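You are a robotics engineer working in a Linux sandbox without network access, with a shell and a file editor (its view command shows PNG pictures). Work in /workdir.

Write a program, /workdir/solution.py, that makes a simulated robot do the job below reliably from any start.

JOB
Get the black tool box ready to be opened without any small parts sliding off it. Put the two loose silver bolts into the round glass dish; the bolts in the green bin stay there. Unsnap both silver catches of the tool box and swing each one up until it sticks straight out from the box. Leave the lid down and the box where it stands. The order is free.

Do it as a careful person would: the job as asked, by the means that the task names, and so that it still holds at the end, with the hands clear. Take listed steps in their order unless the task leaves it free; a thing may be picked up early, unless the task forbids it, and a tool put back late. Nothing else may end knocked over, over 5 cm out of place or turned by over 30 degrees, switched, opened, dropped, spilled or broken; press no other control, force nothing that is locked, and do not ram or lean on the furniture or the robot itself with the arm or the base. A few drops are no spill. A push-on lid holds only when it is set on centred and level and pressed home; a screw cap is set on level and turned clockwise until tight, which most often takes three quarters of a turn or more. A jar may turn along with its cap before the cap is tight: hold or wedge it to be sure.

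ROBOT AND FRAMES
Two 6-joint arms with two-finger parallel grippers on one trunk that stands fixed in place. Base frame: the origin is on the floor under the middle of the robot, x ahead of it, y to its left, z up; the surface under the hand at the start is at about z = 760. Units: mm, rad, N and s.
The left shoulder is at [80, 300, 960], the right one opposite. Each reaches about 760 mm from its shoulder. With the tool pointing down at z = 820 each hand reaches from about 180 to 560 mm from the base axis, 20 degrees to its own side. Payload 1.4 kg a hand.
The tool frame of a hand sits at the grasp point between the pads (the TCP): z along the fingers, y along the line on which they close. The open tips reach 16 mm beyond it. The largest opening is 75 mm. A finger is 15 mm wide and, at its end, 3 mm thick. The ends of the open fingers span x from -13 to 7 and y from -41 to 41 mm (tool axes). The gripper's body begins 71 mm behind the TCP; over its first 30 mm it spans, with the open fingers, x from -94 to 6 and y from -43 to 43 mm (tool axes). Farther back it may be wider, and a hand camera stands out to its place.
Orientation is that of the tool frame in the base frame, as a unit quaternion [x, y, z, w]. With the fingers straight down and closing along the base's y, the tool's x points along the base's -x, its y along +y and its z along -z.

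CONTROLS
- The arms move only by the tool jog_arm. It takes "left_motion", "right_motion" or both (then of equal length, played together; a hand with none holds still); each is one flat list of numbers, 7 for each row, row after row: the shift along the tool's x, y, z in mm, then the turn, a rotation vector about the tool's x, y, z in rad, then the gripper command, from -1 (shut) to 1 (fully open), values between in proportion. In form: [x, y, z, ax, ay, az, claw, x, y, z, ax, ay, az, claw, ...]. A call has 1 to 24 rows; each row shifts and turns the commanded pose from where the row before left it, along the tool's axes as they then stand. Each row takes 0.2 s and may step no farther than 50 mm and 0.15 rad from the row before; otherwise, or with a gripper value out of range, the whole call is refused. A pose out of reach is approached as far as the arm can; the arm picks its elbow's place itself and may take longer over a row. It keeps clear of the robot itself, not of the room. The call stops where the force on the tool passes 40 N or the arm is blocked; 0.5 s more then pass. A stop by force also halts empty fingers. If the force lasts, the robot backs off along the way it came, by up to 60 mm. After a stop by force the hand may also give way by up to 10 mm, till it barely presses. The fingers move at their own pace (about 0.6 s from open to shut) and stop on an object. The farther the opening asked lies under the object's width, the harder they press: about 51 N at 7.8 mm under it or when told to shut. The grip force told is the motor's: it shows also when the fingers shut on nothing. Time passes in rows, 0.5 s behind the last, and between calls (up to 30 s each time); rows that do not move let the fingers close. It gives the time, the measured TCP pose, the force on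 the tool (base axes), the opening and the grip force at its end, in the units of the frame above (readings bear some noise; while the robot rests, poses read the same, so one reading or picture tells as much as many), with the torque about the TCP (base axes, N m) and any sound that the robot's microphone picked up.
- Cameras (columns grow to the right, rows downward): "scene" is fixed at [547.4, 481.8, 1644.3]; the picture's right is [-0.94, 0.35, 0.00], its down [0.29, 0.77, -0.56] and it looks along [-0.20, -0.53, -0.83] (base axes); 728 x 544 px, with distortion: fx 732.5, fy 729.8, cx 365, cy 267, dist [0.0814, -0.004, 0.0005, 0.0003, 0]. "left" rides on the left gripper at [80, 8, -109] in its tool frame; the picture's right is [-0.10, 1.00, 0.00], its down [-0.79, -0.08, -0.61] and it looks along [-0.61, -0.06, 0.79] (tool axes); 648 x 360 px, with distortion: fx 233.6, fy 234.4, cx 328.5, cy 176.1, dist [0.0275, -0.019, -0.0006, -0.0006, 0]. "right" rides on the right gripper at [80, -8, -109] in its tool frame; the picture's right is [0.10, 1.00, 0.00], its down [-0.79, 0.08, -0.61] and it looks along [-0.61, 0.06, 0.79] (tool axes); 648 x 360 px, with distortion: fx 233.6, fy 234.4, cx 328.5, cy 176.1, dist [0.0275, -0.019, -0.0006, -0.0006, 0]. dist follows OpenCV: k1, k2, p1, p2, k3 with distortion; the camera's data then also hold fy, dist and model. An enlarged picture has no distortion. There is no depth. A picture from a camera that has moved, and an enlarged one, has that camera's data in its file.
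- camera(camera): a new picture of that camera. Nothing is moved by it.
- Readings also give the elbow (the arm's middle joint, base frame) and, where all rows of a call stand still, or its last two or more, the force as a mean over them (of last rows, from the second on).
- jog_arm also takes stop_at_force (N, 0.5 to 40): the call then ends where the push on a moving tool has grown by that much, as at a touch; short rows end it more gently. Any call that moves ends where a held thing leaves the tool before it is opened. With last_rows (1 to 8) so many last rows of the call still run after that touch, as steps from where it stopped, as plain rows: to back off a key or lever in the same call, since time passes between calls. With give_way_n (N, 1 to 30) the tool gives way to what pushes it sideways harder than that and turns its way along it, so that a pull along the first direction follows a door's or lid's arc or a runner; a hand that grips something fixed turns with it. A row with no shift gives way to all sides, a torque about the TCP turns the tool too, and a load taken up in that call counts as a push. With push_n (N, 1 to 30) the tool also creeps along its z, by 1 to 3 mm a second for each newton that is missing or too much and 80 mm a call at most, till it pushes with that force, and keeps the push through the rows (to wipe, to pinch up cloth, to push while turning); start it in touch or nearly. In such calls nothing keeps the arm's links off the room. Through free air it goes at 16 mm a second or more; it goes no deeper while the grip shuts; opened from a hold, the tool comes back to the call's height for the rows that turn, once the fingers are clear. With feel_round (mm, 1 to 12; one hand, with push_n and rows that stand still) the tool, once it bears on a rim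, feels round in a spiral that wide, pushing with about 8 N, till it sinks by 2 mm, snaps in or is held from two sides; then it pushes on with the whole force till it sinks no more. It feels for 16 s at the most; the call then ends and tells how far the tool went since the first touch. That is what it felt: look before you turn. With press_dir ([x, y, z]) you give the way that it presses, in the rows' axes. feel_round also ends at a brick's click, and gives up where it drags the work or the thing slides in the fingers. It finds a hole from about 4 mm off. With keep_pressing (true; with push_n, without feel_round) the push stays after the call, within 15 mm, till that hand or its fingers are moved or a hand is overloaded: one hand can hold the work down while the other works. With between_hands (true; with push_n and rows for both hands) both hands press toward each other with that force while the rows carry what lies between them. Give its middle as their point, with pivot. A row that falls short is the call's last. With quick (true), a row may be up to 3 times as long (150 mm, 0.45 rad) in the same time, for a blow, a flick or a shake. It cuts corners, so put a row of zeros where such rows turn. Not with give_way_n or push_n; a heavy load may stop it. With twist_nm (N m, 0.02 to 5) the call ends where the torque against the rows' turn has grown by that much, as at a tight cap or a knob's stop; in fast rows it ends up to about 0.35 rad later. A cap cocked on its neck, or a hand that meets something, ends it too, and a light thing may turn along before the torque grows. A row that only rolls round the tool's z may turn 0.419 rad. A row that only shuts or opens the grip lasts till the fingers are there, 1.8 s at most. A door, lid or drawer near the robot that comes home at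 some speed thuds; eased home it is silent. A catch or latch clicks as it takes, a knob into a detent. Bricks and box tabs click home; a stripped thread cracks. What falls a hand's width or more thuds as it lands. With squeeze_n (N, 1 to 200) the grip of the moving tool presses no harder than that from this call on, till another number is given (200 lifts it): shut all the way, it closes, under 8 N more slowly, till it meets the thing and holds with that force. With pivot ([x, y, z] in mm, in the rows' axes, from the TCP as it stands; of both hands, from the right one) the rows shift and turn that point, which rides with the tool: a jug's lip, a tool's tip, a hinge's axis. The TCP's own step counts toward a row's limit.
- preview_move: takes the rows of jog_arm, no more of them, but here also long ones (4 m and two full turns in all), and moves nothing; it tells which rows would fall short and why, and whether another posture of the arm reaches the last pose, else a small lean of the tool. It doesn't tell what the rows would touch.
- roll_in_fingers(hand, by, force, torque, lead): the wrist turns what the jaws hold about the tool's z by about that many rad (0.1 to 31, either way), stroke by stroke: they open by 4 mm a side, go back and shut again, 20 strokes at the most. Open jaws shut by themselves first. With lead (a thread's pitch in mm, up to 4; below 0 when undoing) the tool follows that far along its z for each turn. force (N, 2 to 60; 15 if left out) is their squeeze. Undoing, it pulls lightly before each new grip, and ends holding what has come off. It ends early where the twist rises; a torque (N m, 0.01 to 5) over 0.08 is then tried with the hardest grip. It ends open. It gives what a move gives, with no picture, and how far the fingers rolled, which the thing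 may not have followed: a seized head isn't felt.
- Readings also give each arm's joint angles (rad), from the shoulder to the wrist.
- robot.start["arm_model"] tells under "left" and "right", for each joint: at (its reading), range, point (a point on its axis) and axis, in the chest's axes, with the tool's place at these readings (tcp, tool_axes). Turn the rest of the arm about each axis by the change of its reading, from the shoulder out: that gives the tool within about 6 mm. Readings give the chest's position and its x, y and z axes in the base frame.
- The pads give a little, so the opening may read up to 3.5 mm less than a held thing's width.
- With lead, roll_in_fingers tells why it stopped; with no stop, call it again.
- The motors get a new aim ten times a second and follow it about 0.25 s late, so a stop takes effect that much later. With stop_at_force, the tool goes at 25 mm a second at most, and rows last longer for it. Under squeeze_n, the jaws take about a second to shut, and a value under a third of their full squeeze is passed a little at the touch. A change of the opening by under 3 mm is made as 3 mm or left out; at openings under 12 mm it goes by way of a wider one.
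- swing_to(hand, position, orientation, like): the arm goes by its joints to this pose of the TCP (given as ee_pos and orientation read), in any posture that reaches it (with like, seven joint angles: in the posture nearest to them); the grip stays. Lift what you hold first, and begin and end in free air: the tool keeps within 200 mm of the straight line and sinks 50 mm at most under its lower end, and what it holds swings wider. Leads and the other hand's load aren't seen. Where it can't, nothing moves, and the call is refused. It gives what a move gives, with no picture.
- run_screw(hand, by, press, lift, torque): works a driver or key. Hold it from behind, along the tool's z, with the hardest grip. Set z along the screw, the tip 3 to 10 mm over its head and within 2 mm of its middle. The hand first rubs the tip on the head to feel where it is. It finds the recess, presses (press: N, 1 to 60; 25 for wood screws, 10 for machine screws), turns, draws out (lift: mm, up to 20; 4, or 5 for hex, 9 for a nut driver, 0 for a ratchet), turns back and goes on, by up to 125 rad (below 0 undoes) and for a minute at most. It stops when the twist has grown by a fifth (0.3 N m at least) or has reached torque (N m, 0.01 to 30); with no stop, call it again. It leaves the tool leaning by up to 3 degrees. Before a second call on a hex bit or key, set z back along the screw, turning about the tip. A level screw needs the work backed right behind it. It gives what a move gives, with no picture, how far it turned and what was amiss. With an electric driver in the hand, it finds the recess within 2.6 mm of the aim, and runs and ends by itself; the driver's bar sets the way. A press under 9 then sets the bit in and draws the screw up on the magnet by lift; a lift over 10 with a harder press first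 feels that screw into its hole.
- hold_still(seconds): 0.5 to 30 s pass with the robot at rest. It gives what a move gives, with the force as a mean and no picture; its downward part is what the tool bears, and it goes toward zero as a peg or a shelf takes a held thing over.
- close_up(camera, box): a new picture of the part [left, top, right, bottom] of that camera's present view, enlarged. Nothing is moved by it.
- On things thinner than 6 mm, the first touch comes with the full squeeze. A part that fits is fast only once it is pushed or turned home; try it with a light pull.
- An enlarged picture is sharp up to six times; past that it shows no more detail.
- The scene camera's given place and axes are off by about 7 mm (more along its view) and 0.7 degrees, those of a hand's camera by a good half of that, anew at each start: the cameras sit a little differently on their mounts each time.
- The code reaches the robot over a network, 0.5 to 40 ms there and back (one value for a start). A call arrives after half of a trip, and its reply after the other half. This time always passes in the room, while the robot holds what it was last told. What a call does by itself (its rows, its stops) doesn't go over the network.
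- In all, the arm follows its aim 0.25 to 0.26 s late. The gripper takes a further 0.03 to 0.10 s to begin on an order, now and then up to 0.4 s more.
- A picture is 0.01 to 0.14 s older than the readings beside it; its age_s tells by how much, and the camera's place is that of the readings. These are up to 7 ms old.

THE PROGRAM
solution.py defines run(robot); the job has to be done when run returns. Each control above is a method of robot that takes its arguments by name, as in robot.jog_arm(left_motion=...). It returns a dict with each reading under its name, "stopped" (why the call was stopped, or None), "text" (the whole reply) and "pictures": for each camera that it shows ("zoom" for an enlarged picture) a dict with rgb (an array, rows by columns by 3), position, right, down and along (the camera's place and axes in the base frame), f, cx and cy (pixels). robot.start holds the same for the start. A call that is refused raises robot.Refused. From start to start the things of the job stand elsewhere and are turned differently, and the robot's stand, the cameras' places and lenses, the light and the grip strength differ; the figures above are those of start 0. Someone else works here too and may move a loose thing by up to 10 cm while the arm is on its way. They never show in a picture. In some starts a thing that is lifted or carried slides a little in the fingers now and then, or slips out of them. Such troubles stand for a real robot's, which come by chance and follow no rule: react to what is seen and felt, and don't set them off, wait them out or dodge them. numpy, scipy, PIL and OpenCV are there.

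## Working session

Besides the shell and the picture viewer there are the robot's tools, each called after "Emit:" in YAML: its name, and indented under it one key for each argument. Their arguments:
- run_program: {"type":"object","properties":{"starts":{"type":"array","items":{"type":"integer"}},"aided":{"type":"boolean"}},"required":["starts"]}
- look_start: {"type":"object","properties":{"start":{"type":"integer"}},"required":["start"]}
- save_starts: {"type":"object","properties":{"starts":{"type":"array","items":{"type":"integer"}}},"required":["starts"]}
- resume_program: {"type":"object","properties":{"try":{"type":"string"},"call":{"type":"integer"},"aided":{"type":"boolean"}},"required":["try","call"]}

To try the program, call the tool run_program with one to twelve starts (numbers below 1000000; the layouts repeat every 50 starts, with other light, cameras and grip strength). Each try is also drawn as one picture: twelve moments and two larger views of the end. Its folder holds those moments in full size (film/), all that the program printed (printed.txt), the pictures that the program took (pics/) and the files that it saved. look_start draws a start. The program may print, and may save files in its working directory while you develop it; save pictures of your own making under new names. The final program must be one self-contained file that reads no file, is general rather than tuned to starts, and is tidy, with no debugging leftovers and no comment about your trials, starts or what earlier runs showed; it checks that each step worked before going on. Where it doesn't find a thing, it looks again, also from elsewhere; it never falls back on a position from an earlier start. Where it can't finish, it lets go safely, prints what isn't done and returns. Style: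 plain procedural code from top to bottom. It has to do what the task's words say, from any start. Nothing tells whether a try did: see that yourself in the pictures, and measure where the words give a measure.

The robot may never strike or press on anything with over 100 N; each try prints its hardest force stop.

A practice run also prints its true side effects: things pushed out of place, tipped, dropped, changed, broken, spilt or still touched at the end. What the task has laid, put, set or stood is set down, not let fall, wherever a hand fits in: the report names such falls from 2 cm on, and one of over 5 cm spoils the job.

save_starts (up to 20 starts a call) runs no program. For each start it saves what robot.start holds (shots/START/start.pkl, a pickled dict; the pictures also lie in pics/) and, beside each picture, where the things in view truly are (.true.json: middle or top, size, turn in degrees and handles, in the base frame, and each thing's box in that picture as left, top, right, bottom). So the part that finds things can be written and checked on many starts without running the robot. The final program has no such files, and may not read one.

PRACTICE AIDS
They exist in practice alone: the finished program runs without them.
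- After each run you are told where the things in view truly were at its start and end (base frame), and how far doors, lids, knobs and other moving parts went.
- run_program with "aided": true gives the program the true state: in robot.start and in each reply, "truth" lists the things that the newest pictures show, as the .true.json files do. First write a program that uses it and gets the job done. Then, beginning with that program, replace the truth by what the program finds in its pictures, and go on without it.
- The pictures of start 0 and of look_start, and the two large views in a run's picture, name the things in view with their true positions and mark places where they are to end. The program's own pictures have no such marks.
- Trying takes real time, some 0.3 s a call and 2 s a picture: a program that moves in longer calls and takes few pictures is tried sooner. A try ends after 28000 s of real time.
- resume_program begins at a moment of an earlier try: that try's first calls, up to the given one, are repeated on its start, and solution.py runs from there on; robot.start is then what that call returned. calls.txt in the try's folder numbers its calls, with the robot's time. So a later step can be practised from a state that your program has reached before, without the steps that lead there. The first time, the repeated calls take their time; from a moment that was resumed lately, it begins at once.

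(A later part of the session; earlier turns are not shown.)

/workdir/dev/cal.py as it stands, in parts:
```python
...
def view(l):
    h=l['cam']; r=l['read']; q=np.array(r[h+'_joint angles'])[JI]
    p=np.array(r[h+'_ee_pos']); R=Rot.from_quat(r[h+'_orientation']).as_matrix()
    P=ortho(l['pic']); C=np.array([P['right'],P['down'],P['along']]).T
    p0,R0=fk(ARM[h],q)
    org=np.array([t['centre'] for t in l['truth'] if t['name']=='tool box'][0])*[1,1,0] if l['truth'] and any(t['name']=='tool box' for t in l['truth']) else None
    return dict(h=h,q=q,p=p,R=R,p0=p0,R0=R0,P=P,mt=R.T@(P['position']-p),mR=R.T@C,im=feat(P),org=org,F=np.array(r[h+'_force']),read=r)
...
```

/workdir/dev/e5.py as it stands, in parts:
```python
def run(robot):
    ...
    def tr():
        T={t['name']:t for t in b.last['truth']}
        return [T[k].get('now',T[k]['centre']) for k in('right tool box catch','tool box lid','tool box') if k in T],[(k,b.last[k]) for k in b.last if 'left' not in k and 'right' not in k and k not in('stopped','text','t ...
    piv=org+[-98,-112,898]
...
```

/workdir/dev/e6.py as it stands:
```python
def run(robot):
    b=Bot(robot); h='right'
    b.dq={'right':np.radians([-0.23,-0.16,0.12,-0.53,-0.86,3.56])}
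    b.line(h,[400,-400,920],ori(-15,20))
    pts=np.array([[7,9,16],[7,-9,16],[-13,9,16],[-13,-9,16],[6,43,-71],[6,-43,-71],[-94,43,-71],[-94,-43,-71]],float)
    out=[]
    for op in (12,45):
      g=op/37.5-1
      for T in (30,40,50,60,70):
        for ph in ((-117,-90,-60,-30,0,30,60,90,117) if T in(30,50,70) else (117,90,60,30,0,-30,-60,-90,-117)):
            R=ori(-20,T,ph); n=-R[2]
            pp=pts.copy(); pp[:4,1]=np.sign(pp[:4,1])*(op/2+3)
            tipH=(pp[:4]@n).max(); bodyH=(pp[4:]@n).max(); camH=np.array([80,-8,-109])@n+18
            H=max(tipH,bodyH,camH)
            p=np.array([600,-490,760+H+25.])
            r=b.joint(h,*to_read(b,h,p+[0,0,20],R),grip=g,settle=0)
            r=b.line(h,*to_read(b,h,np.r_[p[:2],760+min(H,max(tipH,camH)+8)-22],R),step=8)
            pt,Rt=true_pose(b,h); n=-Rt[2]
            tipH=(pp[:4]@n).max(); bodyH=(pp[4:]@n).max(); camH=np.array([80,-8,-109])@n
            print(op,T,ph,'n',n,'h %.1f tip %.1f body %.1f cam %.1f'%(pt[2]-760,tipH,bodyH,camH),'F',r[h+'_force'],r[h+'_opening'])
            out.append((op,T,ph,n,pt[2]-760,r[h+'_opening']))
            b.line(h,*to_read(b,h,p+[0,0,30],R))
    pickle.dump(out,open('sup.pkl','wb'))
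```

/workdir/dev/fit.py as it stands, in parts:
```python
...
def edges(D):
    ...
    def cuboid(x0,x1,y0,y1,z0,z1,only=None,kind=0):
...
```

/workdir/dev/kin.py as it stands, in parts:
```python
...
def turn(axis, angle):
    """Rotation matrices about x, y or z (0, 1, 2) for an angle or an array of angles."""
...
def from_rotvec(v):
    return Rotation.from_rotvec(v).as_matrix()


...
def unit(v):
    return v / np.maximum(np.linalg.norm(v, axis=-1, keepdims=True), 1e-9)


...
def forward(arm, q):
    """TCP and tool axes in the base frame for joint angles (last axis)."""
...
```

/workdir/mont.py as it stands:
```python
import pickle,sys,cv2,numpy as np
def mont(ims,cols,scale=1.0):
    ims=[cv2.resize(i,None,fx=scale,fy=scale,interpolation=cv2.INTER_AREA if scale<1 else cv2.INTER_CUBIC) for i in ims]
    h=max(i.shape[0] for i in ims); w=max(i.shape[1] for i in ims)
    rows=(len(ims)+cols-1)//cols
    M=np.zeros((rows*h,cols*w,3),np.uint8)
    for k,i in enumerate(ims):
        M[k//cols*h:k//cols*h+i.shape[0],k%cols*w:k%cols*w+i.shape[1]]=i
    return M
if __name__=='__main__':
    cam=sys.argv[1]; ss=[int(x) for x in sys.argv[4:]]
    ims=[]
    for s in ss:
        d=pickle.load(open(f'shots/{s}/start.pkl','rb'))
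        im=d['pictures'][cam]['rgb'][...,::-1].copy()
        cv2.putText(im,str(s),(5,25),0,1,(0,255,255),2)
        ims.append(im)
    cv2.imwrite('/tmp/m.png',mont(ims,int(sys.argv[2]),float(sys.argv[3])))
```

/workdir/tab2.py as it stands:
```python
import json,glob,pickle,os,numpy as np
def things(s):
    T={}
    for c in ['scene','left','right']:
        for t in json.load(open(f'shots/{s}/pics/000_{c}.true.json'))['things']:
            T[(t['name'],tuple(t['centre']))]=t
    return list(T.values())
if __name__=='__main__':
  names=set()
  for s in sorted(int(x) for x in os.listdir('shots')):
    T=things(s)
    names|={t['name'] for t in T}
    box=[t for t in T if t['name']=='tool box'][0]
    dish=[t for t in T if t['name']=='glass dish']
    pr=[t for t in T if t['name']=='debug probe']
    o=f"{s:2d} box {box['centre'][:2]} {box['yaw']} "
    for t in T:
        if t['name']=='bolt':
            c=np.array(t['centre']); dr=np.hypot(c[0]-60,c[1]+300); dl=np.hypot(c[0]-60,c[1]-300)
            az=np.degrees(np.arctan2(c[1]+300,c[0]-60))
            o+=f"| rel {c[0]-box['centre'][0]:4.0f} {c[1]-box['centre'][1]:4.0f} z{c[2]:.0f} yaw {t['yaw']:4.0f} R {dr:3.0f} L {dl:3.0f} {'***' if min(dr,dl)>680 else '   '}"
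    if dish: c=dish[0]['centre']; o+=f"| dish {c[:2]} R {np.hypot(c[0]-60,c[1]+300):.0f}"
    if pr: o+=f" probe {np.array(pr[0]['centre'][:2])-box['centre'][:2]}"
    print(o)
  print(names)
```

View /tmp/m.png

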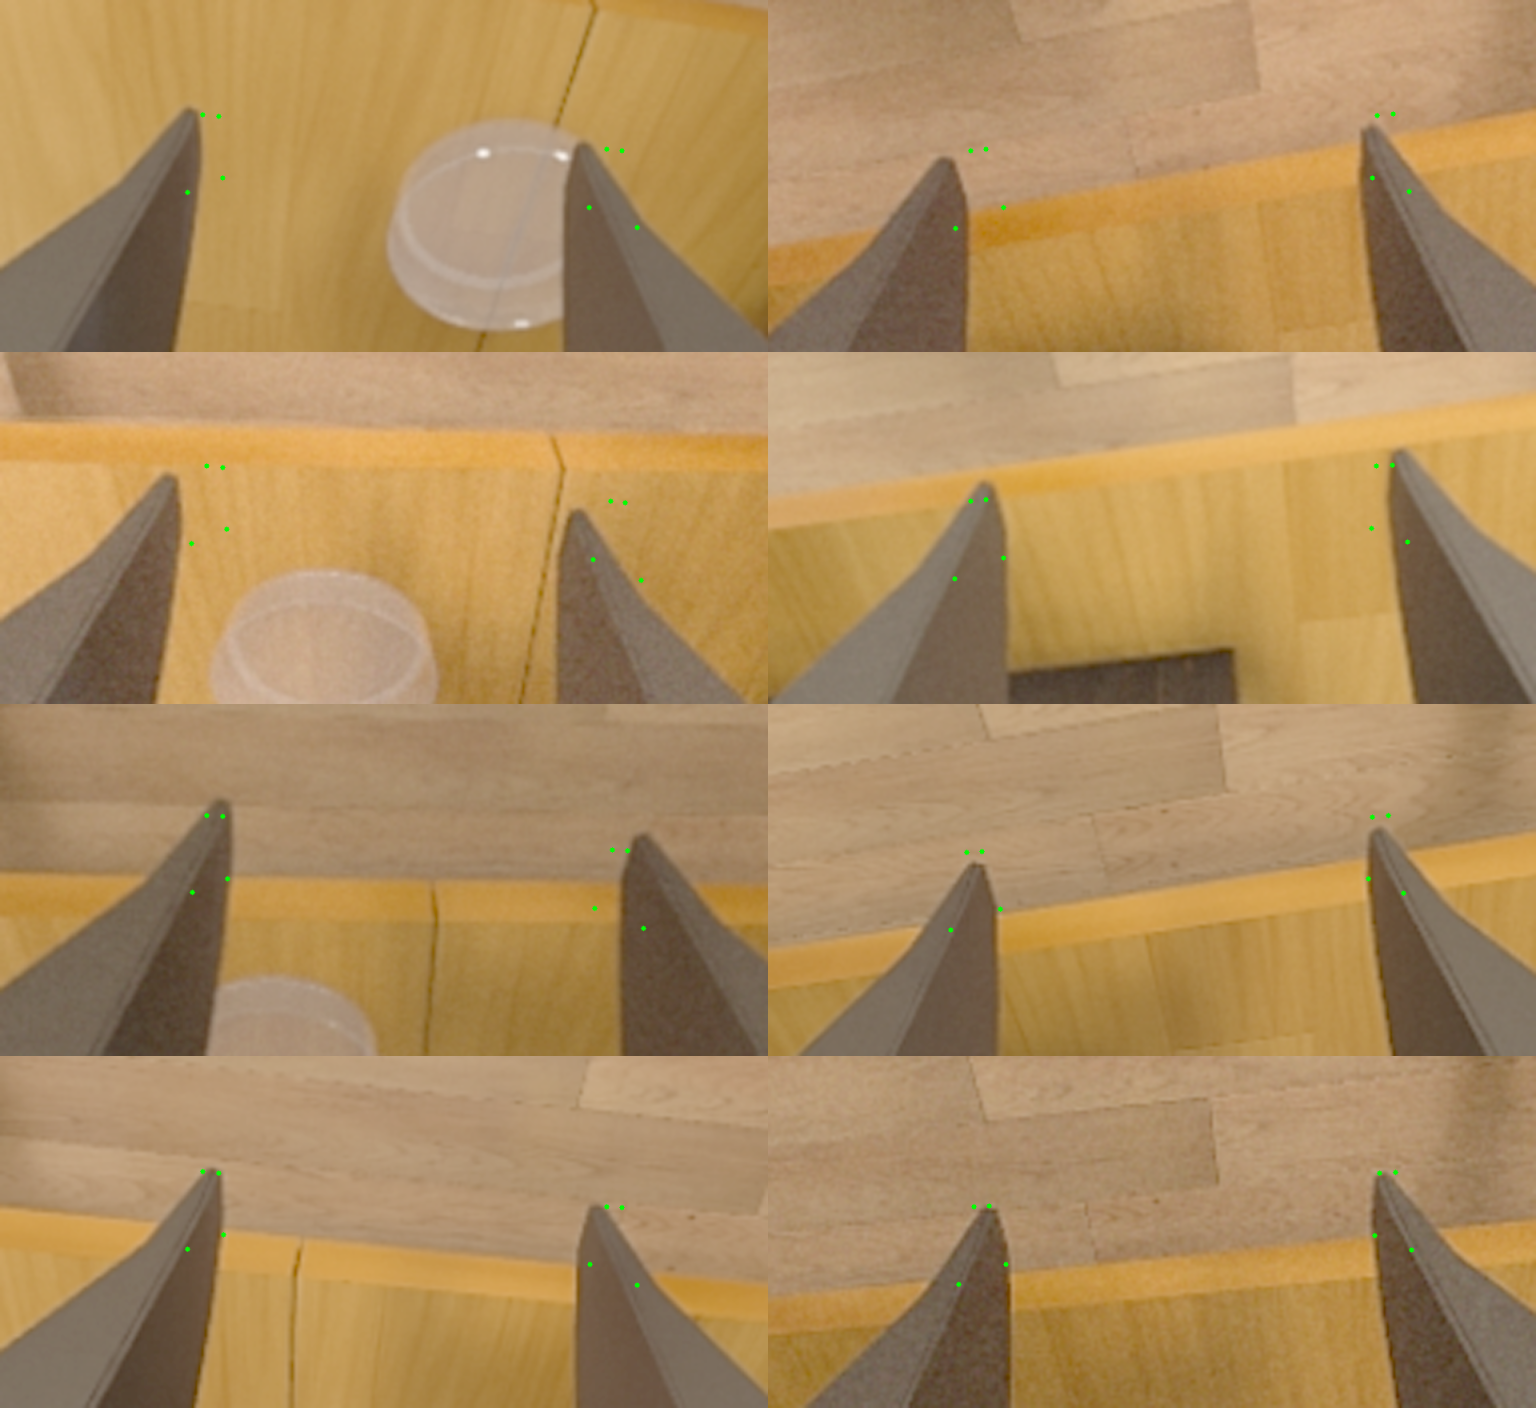

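```bash
cd /workdir; cat > dev/geo.py <<'EOF'

# The tool box in its own frame: origin on the table under its middle, x to its back, y to its left.
TABLE_Z = 760.0
BOX = np.array([[-100.0, -200.0, 0.8], [100.0, 200.0, 176.3]])
LID_Z = BOX[1, 2]
HANDLE = np.array([[-10.0, -65.0, LID_Z], [10.0, 65.0, 214.0]])
CATCH_Y = {"right": -112.0, "left": 112.0}
CATCH_HINGE = np.array([-102.5, 0.0, 138.0])
CATCH_PLATE = np.array([[-11.0, -15.8, -60.2], [-11.0, 15.8, -60.2], [-11.0, 15.8, 3.0], [-11.0, -15.8, 3.0]])
BOLT_LENGTH, SHANK_RADIUS, HEAD_RADIUS, BOLT_AXIS_Z = 58.0, 6.0, 10.0, 7.5
DISH_RADIUS, DISH_HEIGHT = 45.0, 24.0

# Outline of the finger on the +y side as its camera sees it: x, distance from the pad's face, z.
FINGER_OUTLINE = np.array([[7.0, 30.0, -50.0], [7.0, 8.0, -12.0], [7.0, 3.0, 16.0], [7.0, 0.0, 16.0],
                           [-6.0, 0.0, 16.0], [-50.0, 0.0, -30.0]])

EOF
cat > dev/reg.py <<'EOF'

# ---------------------------------------------------------------- cameras
# Each camera has a running estimate of 16 numbers: the box (x, y, z, yaw), the errors of
# the arm's six joint readings, and the shift and turn of the camera on its mount.
BOX_PART, JOINT_PART, MOUNT_SHIFT, MOUNT_TURN = slice(0, 4), slice(4, 10), slice(10, 13), slice(13, 16)


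def camera_pose(view, x, in_tool=False):
    """Where a view was taken from, in the box's frame or the tool's, under estimates x."""
    pos = view["read_pos"] + x[..., MOUNT_SHIFT] @ view["read_axes"].T
    axes = view["read_axes"] @ from_rotvec(x[..., MOUNT_TURN])
    if "q" not in view:
        return into_box(x, pos, axes)
    tcp, tool = forward(view["arm"], view["q"])
    pos, axes = (pos - tcp) @ tool, tool.T @ axes
    if in_tool:
        return pos, axes
    tcp, tool = forward(view["arm"], view["q"] + x[..., JOINT_PART])
    return into_box(x, tcp + (tool @ pos[..., None])[..., 0], tool @ axes)


def into_box(x, pos, axes):
    back = turn(2, -x[..., 3])
    return (back @ (pos - x[..., :3])[..., None])[..., 0], back @ axes


def project(view, points, pose=None):
    """Pixels of points (n by 3); what is outside the lens's field lands far outside the picture."""
    pos, axes = pose or view["pose"]
    c = (points - pos[..., None, :]) @ axes
    a, b = (c[..., i] / np.maximum(c[..., 2], 1e-3) for i in (0, 1))
    k1, k2, p1, p2, _ = view["dist"]
    r2 = np.minimum(a * a + b * b, 3.5)
    gain = 1 + r2 * (k1 + k2 * r2)
    a, b = np.clip(a, -4, 4), np.clip(b, -4, 4)
    return np.stack([a * gain + 2 * p1 * a * b + p2 * (r2 + 2 * a * a),
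                     b * gain + 2 * p2 * a * b + p1 * (r2 + 2 * b * b)], axis=-1) * view["focal"] + view["centre"]


def sample(image, pixels):
    """Bilinear values at an array (rows by columns by 2) of pixels; zero outside."""
    return cv2.remap(image, pixels.astype(np.float32), None, cv2.INTER_LINEAR)


def make_view(picture):
    axes = np.column_stack([picture[k] for k in ("right", "down", "along")])
    return {"image": 16 * np.sqrt(picture["rgb"].astype(np.float32)),
            "clear": np.pad(np.ones(np.subtract(picture["rgb"].shape[:2], 6), np.float32), 3),
            "read_pos": np.array(picture["position"], float), "read_axes": Rotation.from_matrix(axes).as_matrix(),
            "focal": np.array([picture["f"], picture.get("fy", picture["f"])]),
            "centre": np.array([picture["cx"], picture["cy"]]), "dist": picture.get("dist", np.zeros(5))}


def hide(view, points, pose=None, margin=2):
    """Mark the convex body with these corners as blocking the view."""
    outline = cv2.convexHull(np.round(project(view, points, pose)).astype(np.int32))
    cv2.fillConvexPoly(view["clear"], outline, 0.0)
    cv2.polylines(view["clear"], [outline], True, 0.0, 2 * margin + 1)


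def corners(cuboid):
    return np.array([[x, y, z] for x in cuboid[:, 0] for y in cuboid[:, 1] for z in cuboid[:, 2]])


def edge_points(a, b, count):
    """Rows of point and direction along the edge from a to b."""
    t = (np.arange(count)[:, None] + 1.0) / (count + 1)
    return np.hstack([a + (b - a) * t, np.tile(unit(b - a), (count, 1))])


def cuboid_edges(cuboid, eye, count):
    """The edges of a standing cuboid that can be seen from eye."""
    rows, c = [], corners(cuboid)
    for i in range(8):
        for axis in range(3):
            if i & (4 >> axis):
                continue
            a, b = c[i], c[i | (4 >> axis)]
            sight = unit(eye - (a + b) / 2) * np.sign(a - cuboid.mean(0))
            sight[axis] = -1
            if sight.max() > 0.06:
                rows.append(edge_points(a, b, count))
    return rows


def catch_point(side, angle, point):
    """A point of a catch, given from its hinge, when the catch is swung up by angle degrees."""
    return CATCH_HINGE + [0, CATCH_Y[side], 0] + point @ turn(1, np.radians(angle)).T


def catch_edges(side, angle):
    c = catch_point(side, angle, CATCH_PLATE)
    return [edge_points(c[i - 1], c[i], 6) for i in range(4)]


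def box_edges(eye, shut_catches):
    rows = cuboid_edges(BOX, eye, 24)
    if eye[0] < BOX[0, 0] - 80:
        for side in shut_catches:
            rows += catch_edges(side, 0)
    return np.vstack(rows)


def finger_edges(opening):
    rows = []
    for side in (-1, 1):
        c = (FINGER_OUTLINE + [0, opening / 2, 0]) * [1, side, 1]
        rows += [edge_points(c[i], c[i + 1], count) for i, count in ((0, 15), (1, 15), (4, 20))]
    return np.vstack(rows)


def edge_distances(image):
    """For eight directions, each pixel's distance to the nearest straight edge with that normal."""
    smooth = cv2.GaussianBlur(image, (0, 0), 0.8)
    gx, gy = (cv2.Sobel(smooth, -1, i, 1 - i, scale=1 / 8) for i in (1, 0))
    xx, xy, yy = (cv2.GaussianBlur((a * b).sum(2), (0, 0), 1.5) for a, b in ((gx, gx), (gx, gy), (gy, gy)))
    split = np.hypot(xx - yy, 2 * xy)
    strength = np.sqrt((xx + yy + split) / 2) - 2 * np.sqrt(np.abs(xx + yy - split) / 2)
    angle = np.arctan2(2 * xy, xx - yy) / 2
    crest = (strength > 2.5) & (strength > 0.8 * cv2.dilate(strength, np.ones((3, 3))))
    return np.array([cv2.distanceTransform(np.uint8(~crest | (np.abs(np.sin(angle - k * np.pi / 8)) > 0.27)),
                                           cv2.DIST_L2, 3) for k in range(8)])


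def edge_pixels(view, edges, pose):
    pixels = project(view, edges[:, :3], pose)
    along = unit(project(view, edges[:, :3] + edges[:, 3:], pose) - pixels)
    return pixels, along, along @ [[0, 1], [-1, 0]]


def edge_slopes(view, edges, x, normals, in_tool):
    """How far each edge moves along its normal in the picture for a change of each number of x."""
    moved = project(view, edges[:, :3], camera_pose(view, x + np.vstack([np.zeros(16), 1e-4 * np.eye(16)]), in_tool))
    return ((moved[1:] - moved[0]) * normals).sum(2).T / 1e-4


def search_pose(view, edges, x, cov, in_tool):
    """Among many estimates that cov allows, the one that lays the most edges on the picture's."""
    rng = np.random.default_rng(0)
    distances = edge_distances(view["image"])
    pixels, _, normals = edge_pixels(view, edges, camera_pose(view, x, in_tool))
    bins = np.round(np.arctan2(normals[:, 1], normals[:, 0]) * 8 / np.pi).astype(int) % 8
    near = np.abs(pixels - view["centre"]).max(1) < 500
    slopes = edge_slopes(view, edges[near], x, normals[near], in_tool)
    weight = np.linalg.inv(cov)
    cloud = x + rng.standard_normal((12000, 16)) @ np.linalg.cholesky(cov).T
    for blur, keep in ((8.0, 300), (5.0, 150), (3.0, 60), (2.0, 30), (1.5, 1)):
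        pixels = project(view, edges[:, :3], camera_pose(view, cloud, in_tool))
        column, row = (np.clip(pixels[..., i] + 0.5, 0, view["clear"].shape[1 - i] - 1).astype(int) for i in (0, 1))
        fit = np.where(view["clear"][row, column] > 0, np.exp(-0.5 * (distances[bins, row, column] / blur) ** 2), 0.3)
        score = fit.mean(1) - 0.002 * (((cloud - x) @ weight) * (cloud - x)).sum(1)
        best = cloud[np.argsort(-score)[:keep]]
        spread = np.linalg.cholesky(np.linalg.inv(weight + 8 * slopes.T @ slopes / (len(slopes) * blur ** 2)))
        cloud = np.vstack([best, np.repeat(best, 3000 // keep, 0) + rng.standard_normal((3000, 16)) @ spread.T])
    return best[0]


def match_edges(view, edges, pose, reach):
    """Offset along its normal from each edge to the strongest contrast within reach, and that contrast."""
    pixels, along, normals = edge_pixels(view, edges, pose)
    steps = np.arange(-reach - 1, reach + 1.01, 0.5)
    line = pixels[:, None] + steps[:, None] * normals[:, None]
    profile = sum(sample(view["image"], line + k * along[:, None]) for k in range(-2, 3)) / 5
    contrast = np.linalg.norm(profile[:, 2:] - profile[:, :-2], axis=2)
    rows, k = np.arange(len(edges)), contrast[:, 1:-1].argmax(1) + 1
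    before, peak, after = contrast[rows, k - 1], contrast[rows, k], contrast[rows, k + 1]
    offset = steps[k + 1] + np.clip(0.25 * (before - after) / np.minimum(before - 2 * peak + after, -1e-6), -0.5, 0.5)
    return offset, normals, np.where(sample(view["clear"], line).min(1) > 0.99, peak, np.nan)


def register(view, estimate, edges, in_tool=False):
    """Update a camera's estimate so that the edges lie on the picture's; False if they do not fit."""
    prior, weight = estimate["x"], np.linalg.inv(estimate["cov"])
    x = search_pose(view, edges[::2], prior, estimate["cov"], in_tool)
    for reach in (4, 3, 2, 2, 2, 2):
        pose = camera_pose(view, x, in_tool)
        offset, normals, contrast = match_edges(view, edges, pose, reach)
        sigma = np.maximum(1.5, 1.5 * view["focal"][0] / np.linalg.norm(edges[:, :3] - pose[0], axis=1))
        trust = np.clip((np.nan_to_num(contrast) - 5) / 15, 0, 1) / (1 + (3 * offset / reach) ** 2) / sigma ** 2
        slopes = edge_slopes(view, edges, x, normals, in_tool)
        gained = weight + slopes.T @ (trust[:, None] * slopes)
        x = x + np.linalg.solve(gained, slopes.T @ (trust * offset) - weight @ (x - prior))
    fitting = np.sum((contrast > 8) & (np.abs(offset) < 1))
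    view["fit"] = fitting, np.isfinite(contrast).sum(), (x - prior) @ weight @ (x - prior)
    if fitting < max(25, 0.3 * np.isfinite(contrast).sum()):
        return False
    estimate.update(x=x, cov=np.linalg.inv(gained))
    return True

EOF
cat > dev/dbg.py <<'EOF'
import pickle,sys,json,os,time,glob
sys.path.insert(0,'/workdir')
np.set_printoptions(precision=2,suppress=True,linewidth=200)
from mont import mont
def disp(view): return np.ascontiguousarray(np.clip(view['image'],0,255).astype(np.uint8)[...,::-1])
def dots(view,X,pose=None,sc=1.5,im=None,col=(0,255,0)):
    if im is None:
        im=disp(view); im[view['clear']==0]//=2
        im=cv2.resize(im,None,fx=sc,fy=sc,interpolation=cv2.INTER_CUBIC)
    for u in project(view,X[:,:3],pose): cv2.circle(im,tuple(int(v) for v in np.round((u+.5)*sc-.5)),1,col,-1)
    return im
def box_truth(T):
    return np.r_[np.array([t for t in T if t['name']=='tool box'][0]['centre'][:2])+[4.5,0],760]
def mkarm(h): return dict(root=np.array([60,-300 if h=='right' else 300,960.]),name=h)
def readq(r,h):
    q=np.array(r[h+'_joint angles'])[JOINTS]
    return q if h=='right' else q*[-1,1,1,1,-1,-1]+[0,0,0,0,np.pi,0]
EOF
cat > /tmp/t1.py <<'EOF'
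for f in ('kin','geo','reg','dbg'): exec(open(f'/workdir/dev/{f}.py').read())
from tab2 import things
os.chdir('/workdir'); ims=[]
for s in range(40):
    d=pickle.load(open(f'shots/{s}/start.pkl','rb')); v=make_view(d['pictures']['scene'])
    est=dict(x=np.r_[620,0,760,np.zeros(13)],cov=np.diag(np.r_[80,130,2,.15,[1e-4]*6,[6]*3,[.009]*3]**2))
    t=time.time()
    ok=register(v,est,box_edges(camera_pose(v,est['x'])[0],HANDS))
    print(s,ok,v['fit'],est['x'][:3]-box_truth(things(s)),'yaw %.1f'%np.degrees(est['x'][3]),est['x'][10:13],np.degrees(est['x'][13:]),'%.1fs'%(time.time()-t))
EOF
python /tmp/t1.py
```

```text
0 True (np.int64(77), np.int64(79), np.float64(1.5058686091920146)) [-1.75 -1.44 -0.15] yaw -0.8 [-0.3  -0.85 -1.05] [ 0.39  0.06 -0.06] 0.3s
1 True (np.int64(189), np.int64(264), np.float64(1.5506676075785775)) [ 0.39  2.47 -0.06] yaw 0.4 [ 0.04 -0.24 -0.58] [0.49 0.   0.01] 0.4s
2 True (np.int64(165), np.int64(168), np.float64(3.0245419923600974)) [12.42  3.86 -0.73] yaw -0.6 [-0.42 -5.34 -3.85] [-0.03 -0.3   0.31] 0.2s
3 True (np.int64(156), np.int64(168), np.float64(0.9832508510665472)) [ 0.94 -1.19  0.35] yaw -0.1 [-0.34  1.91  2.48] [ 0.17 -0.03 -0.02] 0.2s
4 True (np.int64(111), np.int64(122), np.float64(1.4409498310407147)) [-3.39 -1.3   0.41] yaw -0.3 [-0.24  2.23  2.96] [-0.41 -0.12  0.07] 0.2s
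5 True (np.int64(160), np.int64(168), np.float64(2.3419886562114387)) [ 5.34  7.05 -0.46] yaw -0.5 [-0.35 -2.59 -3.19] [ 0.23  0.18 -0.2 ] 0.2s
6 True (np.int64(143), np.int64(168), np.float64(0.3859577666772149)) [ 3.89  6.31 -0.13] yaw 0.0 [-0.2  -0.76 -0.89] [ 0.07 -0.14  0.1 ] 0.2s
7 True (np.int64(157), np.int64(168), np.float64(4.968907869090617)) [13.38  1.89 -0.19] yaw 0.2 [ 0.13 -1.24 -1.19] [-1.08  0.24 -0.22] 0.2s
8 True (np.int64(208), np.int64(216), np.float64(1.138074506044189)) [-8.44 -2.01 -0.56] yaw -0.4 [ 0.1  -1.87 -4.64] [ 0.17  0.17 -0.06] 0.3s
9 True (np.int64(160), np.int64(264), np.float64(1.4246854666539799)) [-3.23  2.45 -0.66] yaw 0.5 [-0.25 -3.66 -4.67] [ 0.03  0.06 -0.07] 0.4s
10 True (np.int64(134), np.int64(168), np.float64(1.311453875779572)) [ 4.14 17.77 -0.26] yaw -0.5 [-0.08 -1.48 -1.79] [ 0.32 -0.26  0.23] 0.2s
11 True (np.int64(164), np.int64(168), np.float64(1.7608592398956633)) [-11.11   1.91  -0.77] yaw 0.4 [-0.01 -3.76 -5.83] [-0.14 -0.08  0.06] 0.2s
12 True (np.int64(158), np.int64(168), np.float64(1.4711340096907004)) [-8.59 10.69 -0.52] yaw 0.4 [-0.05 -3.13 -3.47] [-0.12 -0.04  0.04] 0.2s
13 True (np.int64(149), np.int64(168), np.float64(1.5782693425500138)) [-17.66   4.23  -0.36] yaw -0.0 [ 0.04 -1.57 -2.81] [ 0.38  0.11 -0.06] 0.2s
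14 True (np.int64(168), np.int64(168), np.float64(2.3470723949763443)) [ 5.39 11.31 -0.51] yaw -0.3 [-0.38 -3.63 -2.88] [-0.43 -0.13  0.09] 0.2s
15 True (np.int64(143), np.int64(168), np.float64(2.9084560555176324)) [-14.91   3.77  -0.56] yaw 0.0 [ 0.29 -2.65 -4.3 ] [-0.2   0.51 -0.3 ] 0.2s
16 True (np.int64(162), np.int64(168), np.float64(2.564068474718972)) [-7.42 -3.49 -0.8 ] yaw -0.0 [ 0.28 -5.01 -5.12] [ 0.06 -0.22  0.25] 0.2s
17 True (np.int64(163), np.int64(168), np.float64(1.8061035264874756)) [-3.24 -0.19  0.08] yaw -0.1 [-0.28  0.44  0.54] [-0.23  0.24 -0.36] 0.2s
18 True (np.int64(92), np.int64(98), np.float64(1.6357422585123316)) [5.53 7.71 0.69] yaw 0.1 [-0.23  4.1   4.73] [ 0.07 -0.06  0.04] 0.2s
19 True (np.int64(220), np.int64(264), np.float64(1.0417634721544287)) [-0.67  4.46  0.01] yaw 0.1 [ 0.03  0.22 -0.09] [ 0.19  0.21 -0.16] 0.4s
20 True (np.int64(157), np.int64(168), np.float64(2.3771501739795973)) [-20.2   -3.41  -0.89] yaw -0.8 [-0.06 -5.49 -5.78] [-0.3   0.07 -0.08] 0.2s
21 True (np.int64(185), np.int64(264), np.float64(3.4715714872225214)) [ 4.44 -6.83  1.11] yaw -0.2 [0.16 5.56 8.28] [-0.23  0.02 -0.  ] 0.3s
22 True (np.int64(159), np.int64(168), np.float64(2.276831885479206)) [14.67 -0.08 -0.34] yaw -0.4 [-0.4  -1.84 -2.47] [ 0.2   0.21 -0.24] 0.2s
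23 True (np.int64(129), np.int64(168), np.float64(1.5913021794065618)) [-3.98  2.69 -0.2 ] yaw 0.1 [-0.04 -1.14 -1.35] [ 0.57 -0.13  0.12] 0.2s
24 True (np.int64(210), np.int64(264), np.float64(1.9843920951967784)) [ 1.91 10.13  0.06] yaw 0.3 [0.29 0.43 0.32] [ 0.46 -0.17  0.17] 0.3s
25 True (np.int64(180), np.int64(216), np.float64(2.310634121164697)) [ 8.32 -8.47  0.71] yaw -0.1 [0.17 1.06 6.32] [-0.16 -0.45  0.08] 0.3s
26 True (np.int64(160), np.int64(168), np.float64(2.959177282693892)) [ 2.88  5.6  -0.81] yaw -0.1 [-0.39 -5.05 -5.27] [-0.03 -0.09  0.04] 0.2s
27 True (np.int64(194), np.int64(264), np.float64(1.8512568632378719)) [ 7.15  4.97 -0.55] yaw 0.2 [ 0.21 -2.77 -4.15] [ 0.36  0.21 -0.12] 0.4s
28 True (np.int64(165), np.int64(246), np.float64(0.7585984089706255)) [-3.36 -9.9  -0.49] yaw -0.4 [ 0.04 -2.5  -3.59] [-0.01  0.11 -0.07] 0.3s
29 True (np.int64(167), np.int64(168), np.float64(0.91428594632679)) [ 0.7  -9.22  0.47] yaw -0.3 [-0.07  2.77  3.18] [-0.23  0.08 -0.07] 0.2s
30 True (np.int64(155), np.int64(168), np.float64(1.265571708713928)) [-1.35  9.71 -0.03] yaw -0.2 [-0.05 -0.24 -0.18] [ 0.07 -0.33  0.47] 0.2s
31 True (np.int64(146), np.int64(168), np.float64(2.466136004139976)) [-0.91 -1.3   0.67] yaw -0.5 [-0.06  3.84  4.68] [-0.54 -0.12  0.09] 0.2s
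32 True (np.int64(152), np.int64(168), np.float64(1.3852951867721606)) [-2.77  4.93  0.38] yaw -0.3 [-0.06  2.46  2.44] [-0.31 -0.02  0.02] 0.2s
33 True (np.int64(124), np.int64(168), np.float64(2.514514639279886)) [ 6.76 -2.88 -0.94] yaw 0.6 [-0.18 -5.37 -6.52] [-0.    0.13 -0.13] 0.2s
34 True (np.int64(165), np.int64(168), np.float64(1.6766687000793403)) [ 2.29  0.28 -0.13] yaw 0.1 [-0.34 -0.68 -1.01] [-0.   -0.39  0.29] 0.2s
35 True (np.int64(141), np.int64(168), np.float64(1.783910022846118)) [-2.93  5.19 -0.49] yaw -0.3 [ 0.19 -2.78 -3.42] [ 0.2   0.13 -0.07] 0.3s
36 True (np.int64(165), np.int64(168), np.float64(0.8155830072476395)) [ 0.48 -8.04  0.01] yaw 0.0 [-0.08  0.18 -0.08] [ 0.28 -0.03  0.02] 0.2s
37 True (np.int64(249), np.int64(264), np.float64(1.4088266839156334)) [-0.1   5.04  0.5 ] yaw 0.4 [-0.04  1.33  4.34] [ 0.44  0.09 -0.03] 0.4s
38 True (np.int64(162), np.int64(168), np.float64(1.4838622342176824)) [12.76  2.66 -0.42] yaw 0.3 [ 0.39 -3.35 -1.7 ] [-0.06  0.1  -0.07] 0.2s
39 True (np.int64(147), np.int64(264), np.float64(2.079369265649003)) [-1.32 -0.08 -0.69] yaw -0.2 [ 0.25 -3.45 -5.17] [ 0.29 -0.15  0.13] 0.3s
```

```bash
cd /workdir; cat > /tmp/t2.py <<'EOF'
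for f in ('kin','geo','reg','dbg'): exec(open(f'/workdir/dev/{f}.py').read())
os.chdir('/workdir'); V=[]
for s in range(40):
    d=pickle.load(open(f'shots/{s}/start.pkl','rb'))
    for h in HANDS:
        v=make_view(d['pictures'][h]); v.update(arm=mkarm(h),q=readq(d,h),op=d[h+'_opening']); V.append(v)
cov=np.diag(np.r_[15,15,2,.02,[.02]*3,[.05]*3,[5]*3,[.005]*3]**2)
for it in range(3):
    X=[]
    for v in V:
        est=dict(x=np.zeros(16),cov=cov); ok=register(v,est,finger_edges(v['op']),True); v['x']=est['x']; X.append(np.r_[est['x'][10:13],np.degrees(est['x'][13:]),v['fit']])
    X=np.array(X); print(X[::2].mean(0),X[1::2].mean(0),X.std(0),X[:,6].min())
    M=[]
    for v in V:
        E=finger_edges(v['op']); pose=camera_pose(v,v['x'],True); off,n,c=match_edges(v,E,pose,4)
        M.append((project(v,E[:,:3],pose)+off[:,None]*n,n,np.nan_to_num(c)>15,edge_slopes(v,E,v['x'],n,True)[:,10:13]))
    F0=FINGER_OUTLINE.copy(); free=[(0,1),(1,1),(1,2),(2,1),(4,0),(5,0)]
    def res(p):
        global FINGER_OUTLINE
        FINGER_OUTLINE=F0.copy()
        for k,ij in enumerate(free): FINGER_OUTLINE[ij]+=p[k]
        r=[];D=[]
        for v,(t,n,ok,S) in zip(V,M):
            e=((project(v,finger_edges(v['op'])[:,:3],camera_pose(v,v['x'],True))-t)*n).sum(1)*ok
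            d=-np.linalg.lstsq(S*ok[:,None],e,rcond=None)[0]; r.append(e+(S*ok[:,None])@d)
            D.append((v['x'][10:13]+d)@(camera_pose(v,np.zeros(16),True)[1]).T)
        return np.r_[np.concatenate(r),np.mean(D,0)*3,p*.1]
    p=least_squares(res,np.zeros(len(free)),loss='soft_l1',f_scale=.5).x; r=res(p); print(FINGER_OUTLINE,np.abs(r[:-9]).mean(),r[-9:-6]/3)
ims=[dots(v,finger_edges(v['op']),camera_pose(v,v['x'],True),3)[330:750,450:1500] for v in V[:4]]
cv2.imwrite('/tmp/m.png',mont(ims,2,.9))
EOF
python /tmp/t2.py
```

```text
[  0.65  -3.29   3.83   0.03   0.01   0.    55.77 100.     2.49] [  0.03  -3.32   3.79   0.02  -0.     0.01  56.17 100.     2.05] [2.96 2.39 4.02 0.02 0.03 0.01 3.56 0.   1.89] 42.0
[[  7.    19.17 -50.  ]
 [  7.     6.32 -17.47]
 [  7.    -0.2   16.  ]
 [  7.     0.    16.  ]
 [ -8.7    0.    16.  ]
 [-38.24   0.   -30.  ]] 0.35260527593759594 [-2.26  0.33  0.02]
[  0.57   2.66  -0.36   0.02   0.01  -0.01  87.8  100.     2.12] [  0.11   2.49  -0.13   0.02   0.01   0.02  87.15 100.     1.42] [2.9  2.34 4.71 0.03 0.04 0.04 4.55 0.   1.42] 73.0
[[  7.    20.72 -50.  ]
 [  7.     5.86 -14.57]
 [  7.     0.22  16.  ]
 [  7.     0.    16.  ]
 [ -8.12   0.    16.  ]
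 [-40.51   0.   -30.  ]] 0.2788557043110063 [-1.77  0.33 -0.02]
[  0.56   1.51   0.88   0.     0.02   0.01  95.47 100.     1.99] [  0.12   1.29   1.17  -0.01   0.     0.01  94.08 100.     1.36] [2.9  2.35 4.76 0.03 0.05 0.06 4.36 0.   1.5 ] 80.0
[[  7.    20.77 -50.  ]
 [  7.     5.87 -14.75]
 [  7.     0.19  16.  ]
 [  7.     0.    16.  ]
 [ -8.37   0.    16.  ]
 [-40.4    0.   -30.  ]] 0.27425871831018345 [-1.75  0.33 -0.  ]
```

View /tmp/m.png

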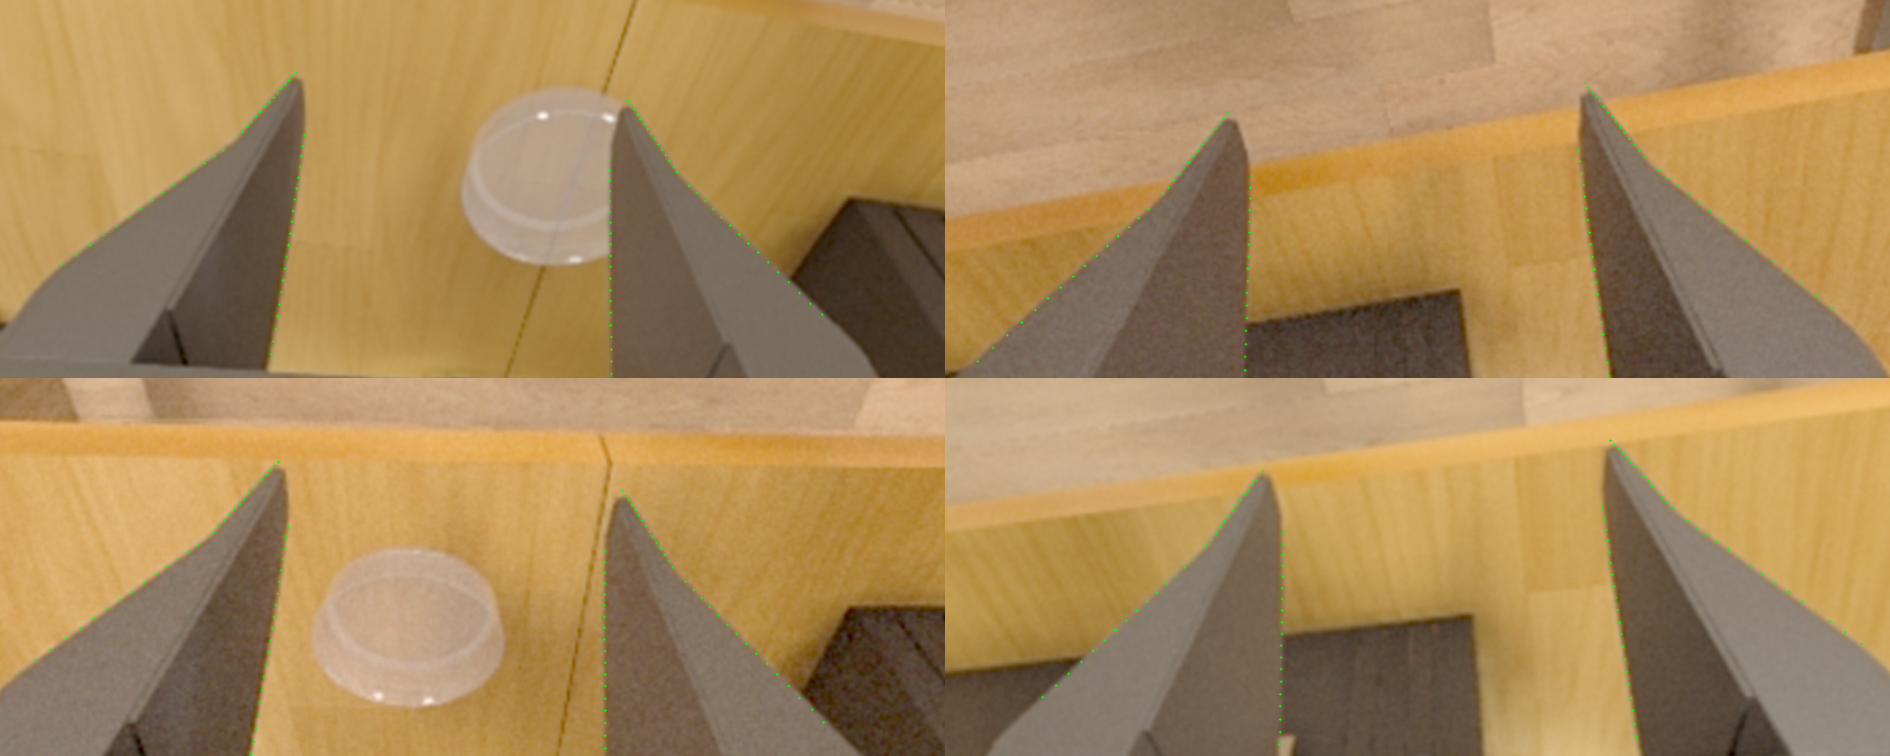

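```bash
cd /workdir; python - <<'EOF'
import re
s=open('dev/geo.py').read()
i=s.index('FINGER_OUTLINE =')
s=s[:i]+'''FINGER_OUTLINE = np.array([[5.5, 20.8, -50.0], [5.5, 6.0, -14.7], [5.5, 1.0, 14.0], [5.5, 0.0, 14.0],
                           [-11.0, 0.0, 14.0], [-41.0, 0.0, -30.0]])

'''
open('dev/geo.py','w').write(s)
s=open('/tmp/t2.py').read()
s=s.replace("free=[(0,1),(1,1),(1,2),(2,1),(4,0),(5,0)]","free=[(0,1),(1,1),(1,2),(2,1),(4,0),(5,0),(slice(0,4),0)]").replace("np.mean(D,0)*3,p*.1","np.mean(D,0)*10,p*.1").replace("r[:-9]","r[:-10]").replace("r[-9:-6]/3","r[-10:-7]/10")
open('/tmp/t2.py','w').write(s)
EOF
python /tmp/t2.py
```

```text
[  0.43   2.74   1.21   0.01   0.02   0.01  96.85 100.     2.24] [  0.24   2.53   1.48   0.     0.     0.01  94.92 100.     1.58] [2.9  2.36 4.77 0.03 0.05 0.06 4.05 0.   1.62] 81.0
[[  8.74  20.7  -50.  ]
 [  8.74   5.83 -14.74]
 [  8.74   0.56  14.  ]
 [  8.74   0.    14.  ]
 [ -8.27   0.    14.  ]
 [-38.57   0.   -30.  ]] 0.27078955710276814 [-0.    0.33 -0.  ]
[  0.72   0.17  -0.06   0.01   0.02   0.01  97.03 100.     1.88] [ -0.05  -0.05   0.21  -0.    -0.     0.01  95.65 100.     1.23] [2.91 2.35 4.76 0.03 0.05 0.06 4.04 0.   1.37] 81.0
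[[  8.84  20.68 -50.  ]
 [  8.84   5.82 -14.83]
 [  8.84   0.5   14.  ]
 [  8.84   0.    14.  ]
 [ -8.31   0.    14.  ]
 [-38.48   0.   -30.  ]] 0.2687415718003151 [-0.    0.33  0.  ]
[  0.73   0.11  -0.06   0.01   0.02   0.01  96.97 100.     1.88] [ -0.06  -0.1    0.21  -0.    -0.     0.01  95.6  100.     1.22] [2.91 2.35 4.75 0.03 0.05 0.06 4.05 0.   1.37] 81.0
[[  8.84  20.67 -50.  ]
 [  8.84   5.82 -14.85]
 [  8.84   0.49  14.  ]
 [  8.84   0.    14.  ]
 [ -8.32   0.    14.  ]
 [-38.47   0.   -30.  ]] 0.26838217149716165 [-0.    0.33  0.  ]
```

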